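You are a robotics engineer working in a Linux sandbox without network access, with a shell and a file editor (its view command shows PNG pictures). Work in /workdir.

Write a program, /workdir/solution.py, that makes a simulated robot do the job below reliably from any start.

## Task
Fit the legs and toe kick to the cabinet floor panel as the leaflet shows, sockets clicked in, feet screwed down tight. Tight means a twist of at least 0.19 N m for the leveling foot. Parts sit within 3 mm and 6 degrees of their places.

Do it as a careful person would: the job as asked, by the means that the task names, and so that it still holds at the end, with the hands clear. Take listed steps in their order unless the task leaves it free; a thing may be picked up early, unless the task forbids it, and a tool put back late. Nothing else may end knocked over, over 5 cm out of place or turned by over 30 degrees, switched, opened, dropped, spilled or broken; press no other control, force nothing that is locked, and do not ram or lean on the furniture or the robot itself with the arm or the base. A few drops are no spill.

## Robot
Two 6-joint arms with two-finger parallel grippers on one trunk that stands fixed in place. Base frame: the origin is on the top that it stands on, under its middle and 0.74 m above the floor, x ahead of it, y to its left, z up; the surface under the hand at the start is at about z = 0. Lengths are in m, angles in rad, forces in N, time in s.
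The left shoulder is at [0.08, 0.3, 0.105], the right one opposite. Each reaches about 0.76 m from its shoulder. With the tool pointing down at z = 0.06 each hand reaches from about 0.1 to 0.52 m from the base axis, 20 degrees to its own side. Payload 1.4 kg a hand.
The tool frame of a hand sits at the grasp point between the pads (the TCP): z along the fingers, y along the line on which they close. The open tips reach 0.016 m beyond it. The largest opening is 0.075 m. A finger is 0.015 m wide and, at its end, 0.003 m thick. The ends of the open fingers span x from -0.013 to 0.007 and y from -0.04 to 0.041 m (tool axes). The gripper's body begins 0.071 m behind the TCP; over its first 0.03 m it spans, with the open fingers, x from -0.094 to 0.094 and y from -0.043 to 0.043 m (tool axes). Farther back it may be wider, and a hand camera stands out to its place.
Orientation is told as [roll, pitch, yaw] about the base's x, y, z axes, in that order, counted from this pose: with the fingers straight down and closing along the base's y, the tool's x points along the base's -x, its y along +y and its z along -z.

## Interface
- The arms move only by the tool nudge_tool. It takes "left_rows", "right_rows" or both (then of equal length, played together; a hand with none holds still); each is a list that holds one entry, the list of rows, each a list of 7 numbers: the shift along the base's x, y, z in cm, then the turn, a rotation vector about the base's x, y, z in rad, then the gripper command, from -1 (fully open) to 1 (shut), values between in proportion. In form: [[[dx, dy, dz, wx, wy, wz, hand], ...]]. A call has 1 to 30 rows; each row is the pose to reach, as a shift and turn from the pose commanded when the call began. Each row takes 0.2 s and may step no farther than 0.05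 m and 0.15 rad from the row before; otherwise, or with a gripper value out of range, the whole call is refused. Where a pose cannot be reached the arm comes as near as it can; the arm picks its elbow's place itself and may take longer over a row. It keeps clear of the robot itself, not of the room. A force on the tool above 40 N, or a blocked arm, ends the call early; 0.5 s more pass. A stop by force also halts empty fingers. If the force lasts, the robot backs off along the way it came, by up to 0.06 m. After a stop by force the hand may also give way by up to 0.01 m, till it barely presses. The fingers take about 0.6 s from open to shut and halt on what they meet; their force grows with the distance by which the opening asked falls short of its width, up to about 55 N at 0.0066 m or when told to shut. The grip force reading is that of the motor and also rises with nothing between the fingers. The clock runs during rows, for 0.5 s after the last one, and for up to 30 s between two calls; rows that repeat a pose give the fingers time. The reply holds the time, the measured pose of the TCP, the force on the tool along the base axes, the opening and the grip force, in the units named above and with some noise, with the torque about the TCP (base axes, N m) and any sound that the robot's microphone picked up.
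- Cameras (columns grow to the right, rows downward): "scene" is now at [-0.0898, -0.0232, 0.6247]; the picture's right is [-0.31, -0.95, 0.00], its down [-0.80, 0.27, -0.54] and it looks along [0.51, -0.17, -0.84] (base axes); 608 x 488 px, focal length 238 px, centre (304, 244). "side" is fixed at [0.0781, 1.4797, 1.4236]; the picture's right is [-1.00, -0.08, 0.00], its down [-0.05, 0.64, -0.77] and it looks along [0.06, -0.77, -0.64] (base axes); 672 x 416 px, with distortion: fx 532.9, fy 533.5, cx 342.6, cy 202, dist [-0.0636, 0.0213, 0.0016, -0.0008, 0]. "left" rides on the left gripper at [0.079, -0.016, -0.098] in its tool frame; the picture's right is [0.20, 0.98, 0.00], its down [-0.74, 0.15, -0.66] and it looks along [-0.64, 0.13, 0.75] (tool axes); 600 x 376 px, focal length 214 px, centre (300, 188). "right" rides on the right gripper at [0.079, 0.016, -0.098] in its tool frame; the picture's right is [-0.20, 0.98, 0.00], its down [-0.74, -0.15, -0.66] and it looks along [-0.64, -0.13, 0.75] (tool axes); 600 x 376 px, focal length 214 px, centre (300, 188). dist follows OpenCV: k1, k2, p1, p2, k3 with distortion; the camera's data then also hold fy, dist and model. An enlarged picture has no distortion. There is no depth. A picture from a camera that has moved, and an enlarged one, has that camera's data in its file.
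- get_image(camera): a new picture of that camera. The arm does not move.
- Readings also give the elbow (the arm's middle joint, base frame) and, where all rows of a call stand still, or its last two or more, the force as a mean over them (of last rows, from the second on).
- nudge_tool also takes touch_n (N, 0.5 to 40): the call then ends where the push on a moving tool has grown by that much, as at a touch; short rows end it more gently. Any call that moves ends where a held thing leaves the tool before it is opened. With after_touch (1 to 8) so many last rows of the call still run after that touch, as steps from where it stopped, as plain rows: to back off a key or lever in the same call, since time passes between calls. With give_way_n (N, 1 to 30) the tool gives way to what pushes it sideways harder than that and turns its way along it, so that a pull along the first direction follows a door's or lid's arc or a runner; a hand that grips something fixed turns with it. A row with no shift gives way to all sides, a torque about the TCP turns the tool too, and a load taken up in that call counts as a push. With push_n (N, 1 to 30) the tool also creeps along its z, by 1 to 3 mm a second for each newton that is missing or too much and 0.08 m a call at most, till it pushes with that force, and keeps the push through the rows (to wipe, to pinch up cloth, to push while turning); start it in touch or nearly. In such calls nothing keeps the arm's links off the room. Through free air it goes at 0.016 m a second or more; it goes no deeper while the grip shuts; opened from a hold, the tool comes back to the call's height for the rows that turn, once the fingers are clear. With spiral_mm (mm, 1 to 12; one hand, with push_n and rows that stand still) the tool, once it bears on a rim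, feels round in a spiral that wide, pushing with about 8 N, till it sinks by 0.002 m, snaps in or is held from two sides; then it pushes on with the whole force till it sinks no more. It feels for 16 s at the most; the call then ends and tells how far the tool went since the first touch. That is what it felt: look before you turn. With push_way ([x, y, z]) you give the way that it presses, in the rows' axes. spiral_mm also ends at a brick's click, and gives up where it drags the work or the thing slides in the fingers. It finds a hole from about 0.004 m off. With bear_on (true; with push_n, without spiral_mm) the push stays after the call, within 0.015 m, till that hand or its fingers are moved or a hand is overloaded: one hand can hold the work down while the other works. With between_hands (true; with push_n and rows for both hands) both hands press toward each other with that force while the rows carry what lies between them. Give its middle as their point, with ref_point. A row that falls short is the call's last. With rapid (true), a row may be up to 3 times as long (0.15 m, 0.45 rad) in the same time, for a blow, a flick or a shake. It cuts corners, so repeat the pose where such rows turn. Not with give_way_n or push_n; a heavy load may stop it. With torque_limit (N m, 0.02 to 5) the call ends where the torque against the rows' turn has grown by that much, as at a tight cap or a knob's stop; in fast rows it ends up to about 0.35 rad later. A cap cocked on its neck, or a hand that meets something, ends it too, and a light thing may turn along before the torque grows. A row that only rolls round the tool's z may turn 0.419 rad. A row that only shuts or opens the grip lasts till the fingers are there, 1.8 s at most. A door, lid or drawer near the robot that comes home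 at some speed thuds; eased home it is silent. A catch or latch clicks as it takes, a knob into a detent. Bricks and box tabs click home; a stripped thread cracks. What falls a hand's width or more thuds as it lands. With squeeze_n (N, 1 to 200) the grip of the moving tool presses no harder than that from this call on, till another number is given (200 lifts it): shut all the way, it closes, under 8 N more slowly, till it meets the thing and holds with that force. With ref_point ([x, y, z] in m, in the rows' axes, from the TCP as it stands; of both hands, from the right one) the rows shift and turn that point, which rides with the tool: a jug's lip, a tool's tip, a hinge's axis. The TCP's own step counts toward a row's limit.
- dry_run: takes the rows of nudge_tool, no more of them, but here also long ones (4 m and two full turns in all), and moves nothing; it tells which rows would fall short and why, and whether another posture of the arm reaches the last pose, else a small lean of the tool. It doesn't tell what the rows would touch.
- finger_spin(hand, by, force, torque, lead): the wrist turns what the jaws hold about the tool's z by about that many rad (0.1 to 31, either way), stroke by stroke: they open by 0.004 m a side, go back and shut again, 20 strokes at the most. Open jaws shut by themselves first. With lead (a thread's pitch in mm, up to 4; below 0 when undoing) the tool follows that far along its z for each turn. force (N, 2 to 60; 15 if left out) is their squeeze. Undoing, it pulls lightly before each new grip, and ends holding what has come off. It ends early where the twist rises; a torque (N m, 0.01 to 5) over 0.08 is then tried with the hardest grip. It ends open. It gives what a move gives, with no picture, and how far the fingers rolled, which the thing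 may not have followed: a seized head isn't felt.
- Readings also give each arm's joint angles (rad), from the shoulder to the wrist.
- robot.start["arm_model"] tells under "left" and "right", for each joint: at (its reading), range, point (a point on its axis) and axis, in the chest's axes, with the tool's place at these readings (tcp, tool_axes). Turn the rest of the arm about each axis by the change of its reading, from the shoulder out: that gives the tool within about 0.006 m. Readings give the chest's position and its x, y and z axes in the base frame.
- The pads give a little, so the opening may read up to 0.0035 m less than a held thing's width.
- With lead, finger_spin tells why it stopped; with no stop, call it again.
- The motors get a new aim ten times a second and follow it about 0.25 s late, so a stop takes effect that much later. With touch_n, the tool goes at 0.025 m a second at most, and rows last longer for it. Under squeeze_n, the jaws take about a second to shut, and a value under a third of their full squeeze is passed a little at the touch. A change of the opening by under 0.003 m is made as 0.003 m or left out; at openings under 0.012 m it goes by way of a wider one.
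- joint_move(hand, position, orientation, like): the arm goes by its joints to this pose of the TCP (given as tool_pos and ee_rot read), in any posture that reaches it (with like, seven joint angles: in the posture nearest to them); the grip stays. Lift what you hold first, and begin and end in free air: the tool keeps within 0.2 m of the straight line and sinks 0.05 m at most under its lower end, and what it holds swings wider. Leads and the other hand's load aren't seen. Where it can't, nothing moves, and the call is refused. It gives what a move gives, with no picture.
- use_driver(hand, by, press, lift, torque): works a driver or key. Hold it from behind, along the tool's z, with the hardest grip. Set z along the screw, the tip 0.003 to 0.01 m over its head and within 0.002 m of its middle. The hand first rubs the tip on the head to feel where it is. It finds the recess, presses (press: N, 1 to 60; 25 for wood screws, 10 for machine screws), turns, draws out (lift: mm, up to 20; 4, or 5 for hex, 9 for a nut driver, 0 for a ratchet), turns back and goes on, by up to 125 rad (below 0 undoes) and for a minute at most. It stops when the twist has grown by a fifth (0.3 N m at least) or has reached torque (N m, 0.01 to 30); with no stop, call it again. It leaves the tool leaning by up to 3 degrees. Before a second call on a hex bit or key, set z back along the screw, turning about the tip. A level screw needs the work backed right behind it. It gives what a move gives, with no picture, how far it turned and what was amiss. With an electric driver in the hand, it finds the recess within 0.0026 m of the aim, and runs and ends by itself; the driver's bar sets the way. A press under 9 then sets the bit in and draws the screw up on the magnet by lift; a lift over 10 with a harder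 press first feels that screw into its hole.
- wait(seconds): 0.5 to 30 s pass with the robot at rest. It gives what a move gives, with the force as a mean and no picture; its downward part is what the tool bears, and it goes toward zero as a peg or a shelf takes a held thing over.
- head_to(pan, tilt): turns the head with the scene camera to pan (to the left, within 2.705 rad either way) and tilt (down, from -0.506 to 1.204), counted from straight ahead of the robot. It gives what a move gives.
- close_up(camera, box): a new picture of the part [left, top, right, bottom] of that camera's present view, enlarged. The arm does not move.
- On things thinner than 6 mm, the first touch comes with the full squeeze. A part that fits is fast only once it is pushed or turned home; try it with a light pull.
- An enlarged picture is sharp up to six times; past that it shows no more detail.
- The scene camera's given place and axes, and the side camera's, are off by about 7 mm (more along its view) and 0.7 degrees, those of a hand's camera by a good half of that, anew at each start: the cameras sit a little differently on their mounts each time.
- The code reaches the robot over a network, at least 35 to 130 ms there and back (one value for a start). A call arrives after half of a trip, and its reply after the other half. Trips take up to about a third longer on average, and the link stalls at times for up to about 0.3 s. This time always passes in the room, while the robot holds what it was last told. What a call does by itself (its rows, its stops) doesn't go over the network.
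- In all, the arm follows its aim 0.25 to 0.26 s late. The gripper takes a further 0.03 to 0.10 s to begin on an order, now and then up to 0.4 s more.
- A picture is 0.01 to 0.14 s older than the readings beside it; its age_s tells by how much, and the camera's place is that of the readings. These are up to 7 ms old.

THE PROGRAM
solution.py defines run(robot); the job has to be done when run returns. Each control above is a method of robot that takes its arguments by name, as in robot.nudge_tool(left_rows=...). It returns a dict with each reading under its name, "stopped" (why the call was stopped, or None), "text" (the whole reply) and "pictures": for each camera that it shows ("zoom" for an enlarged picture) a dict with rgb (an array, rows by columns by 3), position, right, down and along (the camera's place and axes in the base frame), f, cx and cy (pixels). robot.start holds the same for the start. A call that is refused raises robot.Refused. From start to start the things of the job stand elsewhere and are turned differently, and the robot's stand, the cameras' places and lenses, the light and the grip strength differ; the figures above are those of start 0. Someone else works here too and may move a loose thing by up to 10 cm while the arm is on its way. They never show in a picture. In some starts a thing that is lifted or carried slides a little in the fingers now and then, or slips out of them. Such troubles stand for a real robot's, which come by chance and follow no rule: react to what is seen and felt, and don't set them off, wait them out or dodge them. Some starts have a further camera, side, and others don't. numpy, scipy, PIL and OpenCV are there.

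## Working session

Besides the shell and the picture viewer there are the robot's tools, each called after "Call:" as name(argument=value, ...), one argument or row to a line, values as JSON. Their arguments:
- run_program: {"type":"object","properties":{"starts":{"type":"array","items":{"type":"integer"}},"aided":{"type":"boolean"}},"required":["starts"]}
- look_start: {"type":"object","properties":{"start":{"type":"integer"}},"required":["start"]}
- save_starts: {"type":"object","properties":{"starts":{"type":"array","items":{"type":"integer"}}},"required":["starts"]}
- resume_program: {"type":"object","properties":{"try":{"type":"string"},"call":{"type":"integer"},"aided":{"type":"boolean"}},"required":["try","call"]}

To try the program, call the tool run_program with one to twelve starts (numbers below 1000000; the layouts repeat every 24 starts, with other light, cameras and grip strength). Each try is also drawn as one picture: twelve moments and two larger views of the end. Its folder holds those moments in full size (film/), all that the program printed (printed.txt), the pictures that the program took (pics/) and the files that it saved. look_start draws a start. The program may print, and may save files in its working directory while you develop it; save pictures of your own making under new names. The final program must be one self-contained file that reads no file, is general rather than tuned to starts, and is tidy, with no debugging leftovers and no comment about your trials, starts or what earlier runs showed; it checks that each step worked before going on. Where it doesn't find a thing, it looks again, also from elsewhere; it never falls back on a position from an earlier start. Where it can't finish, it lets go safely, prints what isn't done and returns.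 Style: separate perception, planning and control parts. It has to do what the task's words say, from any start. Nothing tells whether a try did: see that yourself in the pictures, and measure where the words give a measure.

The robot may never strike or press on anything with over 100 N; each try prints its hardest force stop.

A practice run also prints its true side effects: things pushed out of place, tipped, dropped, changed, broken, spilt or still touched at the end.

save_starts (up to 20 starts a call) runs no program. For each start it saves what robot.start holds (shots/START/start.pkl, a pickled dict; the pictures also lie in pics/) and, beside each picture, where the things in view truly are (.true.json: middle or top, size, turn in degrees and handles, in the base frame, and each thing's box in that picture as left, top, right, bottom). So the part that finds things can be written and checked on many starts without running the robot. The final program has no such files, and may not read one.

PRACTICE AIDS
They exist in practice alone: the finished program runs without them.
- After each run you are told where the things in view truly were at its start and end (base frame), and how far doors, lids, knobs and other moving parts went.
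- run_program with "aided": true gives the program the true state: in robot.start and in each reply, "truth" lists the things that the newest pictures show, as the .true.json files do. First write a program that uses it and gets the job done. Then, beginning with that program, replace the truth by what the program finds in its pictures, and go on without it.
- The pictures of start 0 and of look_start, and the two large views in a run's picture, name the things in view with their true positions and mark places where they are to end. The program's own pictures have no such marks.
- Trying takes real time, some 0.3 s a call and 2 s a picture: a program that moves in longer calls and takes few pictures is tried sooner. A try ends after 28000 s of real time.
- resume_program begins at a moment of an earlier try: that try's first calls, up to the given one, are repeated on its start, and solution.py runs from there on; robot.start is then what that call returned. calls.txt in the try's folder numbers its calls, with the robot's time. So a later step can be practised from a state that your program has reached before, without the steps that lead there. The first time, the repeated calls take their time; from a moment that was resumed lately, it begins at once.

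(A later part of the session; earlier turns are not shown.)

```bash
cd /workdir; ls; wc -l src/*.py; cat build.sh; ls runs | tail -5
```

```text
build.sh
dev
mont.py
pics
runs
shots
show.sh
solution.py
solution_final_059.py
src
src_bak_0
src_bak_1
src_bak_2
src_bak_3
src_bak_4
src_bak_5
src_bak_6
src_bak_7
src_bak_8
start0
tab.py
   225 src/10_geometry.py
   171 src/20_parts.py
    79 src/30_kinematics.py
   290 src/40_vision.py
   211 src/50_filter.py
   377 src/55_scene.py
   188 src/60_planning.py
   225 src/65_grips.py
   169 src/70_control.py
   183 src/75_joints.py
   476 src/80_job.py
  2594 total
#!/bin/bash
# ./build.sh [final]
cd /workdir
if [ "$1" = final ]; then cat src/*.py | grep -v '#DEV' > solution.py; else cat src/*.py dev/hooks.py $1 > solution.py; fi
python -c "import ast;ast.parse(open('solution.py').read())" && wc -l solution.py
060_start179
060_start180
061_start149
062_start149
063_start149
```

```bash
cd /workdir; cat src/80_job.py
```

```text
# ======================================================================================
# The job
# ======================================================================================

FAILED_RECKONING = (ArithmeticError, LookupError, TypeError, ValueError, cv2.error)


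class Seat:
    """Where a part belongs: on the panel at this offset, or at this offset from the part in another seat.

    It slides in by the depth, of which the lead-in is tried without feeling.
    """

    def __init__(self, kind, offset, depth, under=None, lead_in=7 * MM, clicks=False):
        self.kind, self.offset, self.depth, self.under, self.lead_in = kind, offset, depth, under, lead_in
        self.clicks, self.part, self.unchecked_by, self.done = clicks, None, None, False
        self.guided = X if kind is BOARD else X + Y

    @property
    def on_panel(self):
        return self.offset if self.under is None else self.under.part.pose.value @ self.offset

    def miss(self, thing):
        """By what step a part on the panel is off this place, and the turn with which it comes nearest to it."""
        turns = spin(np.arange(0, 2 * np.pi - 1e-6, self.kind.period))
        return min(zip(difference(thing.pose.value, self.on_panel @ turns), turns), key=lambda pair: abs(pair[0][5]))

    def holds(self, off):
        """Whether a part that is off its place by this step counts as fitted.  The board's weight tips it outward."""
        if self.kind is BOARD:
            return np.all(abs(off) < np.r_[np.array([4, 1.4, 6]) * MM, np.array([2, 6, 1.5]) * DEG])
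        turned_away = self.kind is CLIP and abs(off[5]) > 3.5 * DEG
        return self.clicks or length(off[:3]) < 2.5 * MM and length(off[3:5]) < 4 * DEG and not turned_away


def leaflet_seats():
    """The seats in the leaflet's order."""
    thread_top = POST_SHOULDER + THREAD_LENGTH
    sockets = [Seat(SOCKET, shift(*hole, PANEL_TOP - SOCKET_SPIGOT), SOCKET_SPIGOT, lead_in=2.5 * MM, clicks=True)
               for hole in HOLES]
    clips = [Seat(CLIP, shift(*hole, FLANGE_TOP), BARREL, lead_in=2.5 * MM) for hole in HOLES[:2]]
    posts = [Seat(POST, shift(z=SOCKET_FLANGE_TOP), BARREL, socket) for socket in sockets]
    board = Seat(BOARD, shift(HOLES[0][0] + CLIP_SLOT, 0, FLANGE_TOP + CLIP_FLOOR), CLIP_HEIGHT - CLIP_FLOOR)
    feet = [Seat(FOOT, shift(z=thread_top), POST_HEIGHT - thread_top, post) for post in posts]
    return sockets + clips + posts + [board] + feet


class Job:
    def __init__(self, robot):
        self.robot, self.scene, self.seats = robot, Scene(robot.start), leaflet_seats()
        self.arms = {hand: Arm(robot, self.scene, hand) for hand in HANDS}
        self.carry, self.unsearched = None, np.ones(len(CELLS))
        for hand in HANDS:
            view = View(self.scene, hand, robot.start["pictures"][hand])
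            view.calibrate_mount()
            view.balance_colours()
        self.picture = view.picture

    # ---- finding things

    def observe(self, arm, subject=None):
        """Takes a wide picture, refits what is known and looks for the rest.  Returns what was seen."""
        scene, view = self.scene, arm.look()
        seen = view.track_all(subject)
        for thing in seen:
            if thing is scene.panel and 2 <= thing.misses < 5:
                thing.loosen(9 * thing.leeway())
                arm.model.doubt(0.3)
            elif thing.misses >= 2 and not thing.fitted and not thing.held:
                note("FORGET", thing.kind.name, thing.frame[:3, 3])  #DEV
                thing.forget()
        seat = next((seat for seat in self.seats if seat.part is None), None)
        if seat and not self.carry:
            view.find_in_seat(seat.kind, seat.on_panel)
        if scene.missing():
            self.unsearched[view.find_missing()] *= 0.2
        return seen

    def go_to_viewpoint(self, options):
        """Takes a hand to the best of these viewpoints that it can get to, and returns its arm."""
        for _, hand, posture in sorted(options, key=lambda option: -option[0])[:6]:
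            arm = self.arms[hand]
            self.scene.viewpoints[hand] = self.scene.viewpoints[hand][-5:] + [posture]
            with contextlib.suppress(Setback):
                if not self.scene.board.held:
                    self.make_way(arm)
                arm.travel(posture, extra=[(UNSEEN, pose())], opening=None if arm.load else MAX_OPENING)
                return arm
            arm.get_clear()
        raise Setback("no hand gets to a viewpoint")

    def look_over(self, wanted):
        """Observes with the hand that can see the most of the cells that it is wanted for."""
        options = [viewpoints_on_cells(self.scene, hand, self.picture, cells) for hand, cells in wanted.items()]
        return self.observe(self.go_to_viewpoint(itertools.chain(*options)))

    def look_at_end(self, arm, board):
        """Refits the board from where the hand is, and then by its nearer end.  Returns whether that was seen."""
        seen = self.observe(arm, board)
        marks = [shown for thing, shown in seen.items() if thing.kind in (PANEL, POST)]
        if False in marks and True not in marks:
            arm.model.doubt(0.5)
            seen = self.observe(arm, board)
        if not board.known or board.held and not (seen[board] or arm.look().track(board, leeway=2.5)):
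            return False
        ends = apply(board.frame @ spin(ENDS), BOARD_END.corners)
        nearer = ends[length(ends[:, 0] - arm.model.camera().frame[:3, 3]).argmin()]
        view = arm.look(zoom_on=nearer)
        view.track_all(board)
        return view.find_end(board)

    def look_at_ends(self, board):
        """Only its ends tell where the board is along its length.  Returns whether it was seen."""
        board.loosen_lengthwise(4 * MM)
        seen = []
        for end in board.frame @ spin(np.tile(ENDS, 2)):
            options = [option for hand in HANDS for option in viewpoints_on_end(self.scene, hand, self.picture, end)]
            if options and board.known and sum(seen) < 2:
                seen.append(self.look_at_end(self.go_to_viewpoint(options), board))
        return board.known and any(seen)

    def survey(self, enough, tries):
        """Looks over the table from ever new viewpoints till enough() is known."""
        reach = {hand: length(CELLS[:, :2] - self.scene.arms[hand].chain.base) for hand in HANDS}
        shared = np.all([distance < 0.55 for distance in reach.values()], axis=0)
        ahead = np.clip(0.3 + CELLS[:, 0] / 0.15, 0.1, 1) * np.clip((0.75 - abs(CELLS[:, 1])) / 0.3, 0, 1)
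        self.unsearched[:] = 1.0
        for _ in range(tries):
            if enough():
                return
            wanted = ahead * (1.0 + shared) * self.unsearched * self.scene.likely_cells()
            while self.scene.glimpses:
                thing, frame = self.scene.glimpses.popitem()
                wanted += 8.0 * (not thing.known) * (abs(thing.shape.distance(apply(inverse(frame), CELLS))) < 0.05)
            self.look_over({hand: wanted * (reach[hand] < 0.6) for hand in HANDS})
            note_scene(self.scene)  #DEV

    def calibrate(self):
        """Finds the panel and has each hand look at it from several sides, which tells the errors of both arms."""
        panel, untaught = self.scene.panel, self.scene.estimate.save()
        self.survey(lambda: panel.known, 12)
        seen = []
        for hand in 3 * HANDS:
            if panel.known:
                on_panel = PANEL.shape.distance(apply(inverse(panel.frame), CELLS)) < 0.02
                seen.append(self.look_over({hand: 1.0 * on_panel}).get(panel))
        note("calibrated", seen)  #DEV
        self.scene.calibrated = seen.count(True) >= 4 and seen.count(False) <= 1
        if not self.scene.calibrated:
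            panel.forget()
            self.scene.estimate.restore(untaught)
            raise Setback("the panel can't be found")

    def take_stock(self):
        """Finds everything before a hand goes low, since what isn't known can't be kept clear of."""
        self.survey(lambda: not self.scene.missing(), 14)
        if self.scene.missing():
            raise Setback(f"the {self.scene.missing()[0].kind.name} can't be found")

    def inspect(self, arm, thing, closely=True):
        """Looks at a part that the hand is about to take."""
        seen = self.observe(arm, thing).get(thing, False)
        if thing.known and (closely or seen is False):
            view = arm.look(zoom_on=apply(thing.frame, thing.kind.shape.corners))
            seen = view.track(thing) or seen
            if seen and thing.kind in (SOCKET, CLIP):
                view.find_spin(thing)
        if seen is False and not thing.fitted:
            thing.forget()
            raise Setback(f"the {thing.kind.name} is not where it was")
        if thing.kind is CLIP and not thing.spin_known:
            raise Setback(f"the picture doesn't tell how the {thing.kind.name} is turned")

    def look_at_load(self, arm):
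        """Refits the held part, which may have slid in the fingers, and what lies below it."""
        thing = arm.load
        thing.loosen(0.12 ** 2 * thing.leeway())
        if thing.kind is BOARD:
            thing.loosen(variances(1.5 * MM, 0, 2 * MM, 0, 1.5 * DEG, 0))
        aside = thing.kind is BOARD and self.look_at_end(self.other(arm), thing)
        note("   aside", aside, 1e3 * thing.pose.value[:3, 3], 1e3 * (inverse(self.scene.panel.frame) @ thing.frame @ shift(z=0.038))[:3, 3] - (98.8, 0, 63), true_board()) if thing.kind is BOARD else 0  #DEV
        wide = self.observe(arm, thing)
        corners = apply(thing.frame, thing.shape.corners)
        view = arm.look(zoom_on=np.vstack([corners, corners - 0.03 * Z]))
        if (view.track_all(thing)[thing] or aside or wide[thing]) is False and not view.track(thing, leeway=2.5):
            raise Setback(f"the {thing.kind.name} doesn't sit in the fingers as it did")
        if not thing.spin_known:
            view.find_spin(thing)
        if not thing.spin_known:
            raise Setback(f"the picture doesn't tell how the {thing.kind.name} is turned")
        if wide.get(self.scene.panel) is False:
            raise Setback("the panel is not where it was")

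    # ---- carrying

    def park(self, arm):
        side = np.sign(arm.chain.base[1])
        posture = arm.model.postures(tool_over(arm.model, side * 50 * DEG, 0.2, 0.2, 20 * DEG))
        if length(arm.model.angles - posture) > 0.1:
            arm.travel(posture, extra=[(UNSEEN, pose())])

    def other(self, arm):
        return next(other for other in self.arms.values() if other is not arm)

    def make_way(self, arm):
        self.park(self.other(arm))

    def stand_by(self, arm):
        """The hand that holds the board sees it edge-on, so this one goes to where it sees it from the side."""
        ends = self.scene.board.frame @ spin(ENDS)
        with contextlib.suppress(Setback):
            self.go_to_viewpoint(option for end in ends
                                 for option in viewpoints_on_end(self.scene, arm.hand, self.picture, end))

    def vetted(self, kind, planner, *arguments):
        """Plans anew till the robot agrees that it can get to the plan's poses."""
        for _ in range(25):
            plan = planner(self.scene, *arguments)
            if plan is None:
                break
            arm = self.arms[plan.hand]
            if all(arm.can_reach(tool, kind.rise, push) for tool, push in zip(plan.tools, plan.pushes)):
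                return plan
        raise DeadEnd(f"no hand can do this with the {kind.name}")

    def grasp(self, carry):
        arm, thing, kind = self.arms[carry.hand], carry.thing, carry.thing.kind
        if kind is BOARD and not self.look_at_ends(thing):
            thing.forget()
            raise Setback(f"the {kind.name} is not where it was")
        self.make_way(arm)
        arm.travel(arm.postures(raised(thing.frame @ carry.grip, kind.rise)), opening=jaw_opening(kind))
        self.inspect(arm, thing)
        carry = self.vetted(kind, plan_carry, carry.hand, thing, carry.goal, carry.final)
        hover = raised(thing.frame @ carry.grip, kind.rise)
        if length(difference(hover, arm.model.frame) * np.repeat([1, 0.05], 3)) > 0.012:
            arm.travel(arm.postures(hover))
        arm.descend(raised(thing.frame @ carry.grip, 0.5 * kind.rise), 0.5 * kind.rise)
        self.inspect(arm, thing, closely=False)
        for _ in range(3):
            miss = arm.descend(thing.frame @ carry.grip, 0.5 * kind.rise)
            note("pick miss", 1e3 * miss, 1e3 * arm.trail)  #DEV
            if length(miss[:2]) < 2 * MM and abs(miss[2]) < 2.2 * MM or miss[2] > 0.01:
                break
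        if length(miss[:3]) > 5 * MM:
            raise Setback(f"the fingers don't get round the {kind.name}")
        arm.set_grip(1.0)
        note("gripped", arm.model.opening, kind.width)  #DEV
        if not arm.holds(kind):
            thing.loosen(thing.leeway())
            raise Setback(f"the fingers missed the {kind.name}")
        if thing.in_stand:
            self.scene.empty_stands.append((STANDS[kind], thing.frame))
        thing.put(arm.model, centred(inverse(arm.model.frame) @ thing.frame, kind), np.zeros((6, 6)))
        thing.loosen(0.35 ** 2 * thing.leeway() + variances([0.4 * MM] * 3, [0.8 * DEG] * 3))
        arm.load, self.carry, thing.dropped_at = thing, carry, None
        return arm

    def bring_over(self, arm, goal):
        """Brings the held part over the pose that goal() gives.  Returns the turn with which it is to go there."""
        thing = arm.load
        self.make_way(arm)
        if not thing.spin_known:
            self.look_at_load(arm)
        carry = self.vetted(thing.kind, plan_carry, arm.hand, thing, goal())
        turn = inverse(goal()) @ carry.goal
        arm.travel(arm.postures(raised(carry.goal, thing.kind.rise) @ carry.grip))
        if thing.kind is BOARD:
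            self.stand_by(self.other(arm))
        self.look_at_load(arm)
        return turn

    def let_go(self, arm, parent, frame, spread):
        thing = arm.load
        arm.load = self.carry = None
        thing.put(parent, frame, spread)
        arm.set_grip(grip_command(jaw_opening(thing.kind)))
        arm.rise(thing.kind.rise + 3 * MM)

    def set_down(self, arm, stop):
        thing = arm.load
        turn = self.bring_over(arm, lambda: stop)
        depth = STAND_DEPTH if thing.kind is BOARD else 0.0
        for _ in range(3 if depth else 1):
            arm.descend(raised(stop @ turn, depth + 8 * MM) @ inverse(thing.pose.value))
        arm.descend(raised(stop @ turn, -3 * MM) @ inverse(thing.pose.value), depth + 0.02, free=False)
        if depth and thing.frame[2, 3] - stop[2, 3] > depth / 2:
            raise Setback(f"the {thing.kind.name} doesn't go into its stands")
        self.let_go(arm, None, standing(thing.frame, stop[2, 3]), lying(1.5 * MM, 2 * DEG))

    def drag(self, plan):
        arm, clip = self.arms[plan.hand], plan.thing
        self.make_way(arm)
        arm.set_grip(grip_command(plan.OPENING))
        arm.travel(arm.postures(raised(plan.tools[0], CLIP.rise)))
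        self.inspect(arm, clip)
        tool = pose(plan.tools[0][:3, :3], (clip.frame @ plan.grip)[:3, 3])
        arm.descend(raised(tool, 0.02))
        arm.descend(tool)
        arm.move(shift(*1.25 * plan.run) @ tool, pace=0.005)
        clip.put(None, shift(*plan.run) @ clip.frame, lying(6 * MM, 2 * DEG))
        clip.spin_known = False
        arm.move(shift(*plan.run) @ tool)
        arm.rise(CLIP.rise)
        self.inspect(arm, clip)

    # ---- assembling

    def fetch(self, seat):
        """Gets a part for the seat into a hand that can bring it there."""
        scene = self.scene
        for _ in range(6):
            if self.carry and self.carry.final:
                return
            if self.carry:
                self.set_down(self.arms[self.carry.hand], self.carry.goal)
            self.survey(lambda: scene.panel.known and scene.loose(seat.kind), 14)
            if not (scene.panel.known and scene.loose(seat.kind)):
                raise Setback(f"the {seat.kind.name if scene.panel.known else 'panel'} can't be found")
            goal = scene.panel.frame @ seat.on_panel
            in_the_way = [thing for thing in scene.loose(seat.kind) if length(thing.frame[:2, 3] - goal[:2, 3]) < 0.045]
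            try:
                carry = self.vetted(seat.kind, plan_fitting, in_the_way or scene.loose(seat.kind), goal)
            except DeadEnd:
                for thing in scene.loose(seat.kind):
                    thing.forget()
                raise
            if isinstance(carry, Drag):
                note("DRAG", carry.hand, carry.thing.frame[:3, 3], carry.run, carry.cost, rotvec(carry.tools[0][:3, :3] @ TOOL_DOWN) / DEG)  #DEV
                self.drag(carry)
                continue
            note("CARRY", carry.hand, seat.kind.name, carry.thing.frame[:3, 3], carry.goal[:3, 3], carry.final, carry.cost, rotvec(carry.grip[:3, :3] @ TOOL_DOWN) / DEG)  #DEV
            self.grasp(carry).rise(seat.kind.rise + 3 * MM)
        raise Setback(f"the {seat.kind.name} gets no nearer to its place")

    def fit(self, seat):
        panel = self.scene.panel
        self.fetch(seat)
        arm = self.arms[self.carry.hand]
        self.survey(lambda: panel.known, 14)
        turn = self.bring_over(arm, lambda: panel.frame @ seat.on_panel)
        Joint(arm, seat, turn, lambda: self.look_at_load(arm)).make()
        self.leave_in(seat, arm, turn)

    def stands_in_clips(self, seat):
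        board = self.scene.board
        on_panel = seat.kind is BOARD and board.known and board.parent is self.scene.panel
        return on_panel and seat.holds(seat.miss(board)[0] * (1, 0, 1, 1, 1, 1))

    def shift_along(self, seat):
        """Moves a board that stands in its clips along them, by as much as it was seen to be off."""
        board = self.scene.board
        _, turn = seat.miss(board)
        note("SHIFT")  #DEV
        arm = self.grasp(self.vetted(BOARD, plan_fitting, [board], self.scene.panel.frame @ seat.on_panel))
        Joint(arm, seat, turn).line_up()
        self.leave_in(seat, arm, turn)

    def leave_in(self, seat, arm, turn):
        thing, panel = arm.load, self.scene.panel
        place, thing.fitted, seat.part, seat.unchecked_by = seat.on_panel @ turn, True, thing, arm
        if thing.kind is BOARD:
            tipped = nudged(place, np.r_[-1 * MM * Z, 3 * DEG * Y])
            self.let_go(arm, panel, tipped, variances(0.7 * MM, 0, 0.7 * MM, 0.2 * DEG, 1.5 * DEG, 0.2 * DEG))
        else:
            self.let_go(arm, panel, place, variances([0.5 * MM] * 3, [0.5 * DEG] * 2, 2 * DEG))

    def check(self, seat):
        """Looks whether a part that was let go sits in its place."""
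        arm, thing = seat.unchecked_by, seat.part
        if thing.kind is not BOARD:
            self.inspect(arm, thing, closely=thing.kind is CLIP)
        seen = thing.kind is not BOARD or self.look_at_ends(thing)
        off, _ = seat.miss(thing)
        note("FITTED", thing.kind.name, 1e3 * off, true_board() if thing.kind is BOARD else "")  #DEV
        seat.unchecked_by = None
        if not (seen and seat.holds(off)):
            thing.fitted, seat.part = False, None
            raise Setback(f"the {thing.kind.name} doesn't sit in its place")

    def screw_down(self, seat):
        foot = seat.part
        foot.pose.value = shift(*foot.pose.value[:3, 3])
        strokes = self.vetted(FOOT, plan_strokes, foot)
        arm = self.arms[strokes.hand]
        thread = Thread(arm, foot, strokes)
        self.make_way(arm)
        arm.travel(arm.postures(raised(thread.tools(0.0), 0.02)), opening=thread.GAP)
        self.inspect(arm, foot, closely=False)
        arm.move(thread.tools(0.0))
        thread.tighten()
        arm.rise(0.022)

    def recover(self, put_down):
        """After a setback: gets each hand clear, and looks for a part that it no longer holds."""
        dropped = []
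        for arm in self.arms.values():
            if arm.load and not arm.holds(arm.load.kind):
                note("LOST", arm.load.kind.name, arm.model.opening)  #DEV
                dropped.append(arm.load)
                arm.load.dropped_at = arm.model.frame[:2, 3]
                arm.load.forget()
                arm.load = self.carry = None
            if not arm.load and arm.grip > 0.9:
                arm.set_grip(grip_command(arm.model.opening + 0.02))
            arm.trail = USUAL_TRAIL
            arm.get_clear()
            if arm.load and put_down:
                self.carry = self.vetted(arm.load.kind, plan_putting_down, arm.hand, arm.load)
        self.survey(lambda: all(self.scene.blank(thing.kind) is None for thing in dropped), 6)

    def persist(self, step, attempts=10):
        """Tries a step till it works, ever more ready to try it another way.  Returns whether it did."""
        stuck = False
        for attempt in range(attempts):
            try:
                if attempt:
                    self.recover(put_down=stuck or attempt % 3 == 0)
                self.scene.whim = 0.5 * attempt
                checkpoint(self)  #DEV
                step()
                return True
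            except (Setback, self.robot.Refused, *FAILED_RECKONING) as setback:
                note("SETBACK", setback, "" if isinstance(setback, Setback) else __import__("traceback").format_exc())  #DEV
                print(f"Setback: {str(setback)[:90]}")
                stuck = isinstance(setback, DeadEnd) and not stuck
        return False

    def complete(self, seat):
        if seat.part is None and self.stands_in_clips(seat):
            self.shift_along(seat)
        if seat.part is None:
            self.fit(seat)
        if seat.unchecked_by:
            self.check(seat)
        if seat.kind is FOOT:
            self.screw_down(seat)
        seat.done = True

    def assemble(self):
        if not self.persist(self.calibrate, 4):
            return
        self.persist(self.take_stock, 4)
        for seat in self.seats:
            if not self.persist(lambda: self.complete(seat)):
                return

    def withdraw(self):
        """Puts down what a hand still holds, and takes both hands away."""
        self.recover(put_down=True)
        if self.carry and not self.carry.final:
            self.set_down(self.arms[self.carry.hand], self.carry.goal)
        for arm in self.arms.values():
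            self.park(arm)


def centred(frame, kind):
    """The pose in the tool's frame that a part takes when the closing pads square and centre it."""
    if kind is BOARD:
        normal = frame[:3, 0] * np.sign(frame[1, 0])
        turn = np.cross(normal, Y)
    else:
        turn = np.cross(frame[:3, 2], frame[:3, 2] * (1, 0, 1))
    held_at = apply(frame, kind.grip_height * Z)[0] * (1, 0, 1)
    return pose(rot(turn) @ frame[:3, :3], held_at) @ shift(z=-kind.grip_height)


def run(robot):
    robot = Logged(robot)  #DEV
    job = Job(robot)
    job.assemble()
    job.persist(job.withdraw, 4)
    undone = [seat.kind.name for seat in job.seats if not seat.done]
    print("Not fitted: " + ", ".join(undone) if undone else "All parts are fitted and the feet are tight.")
```

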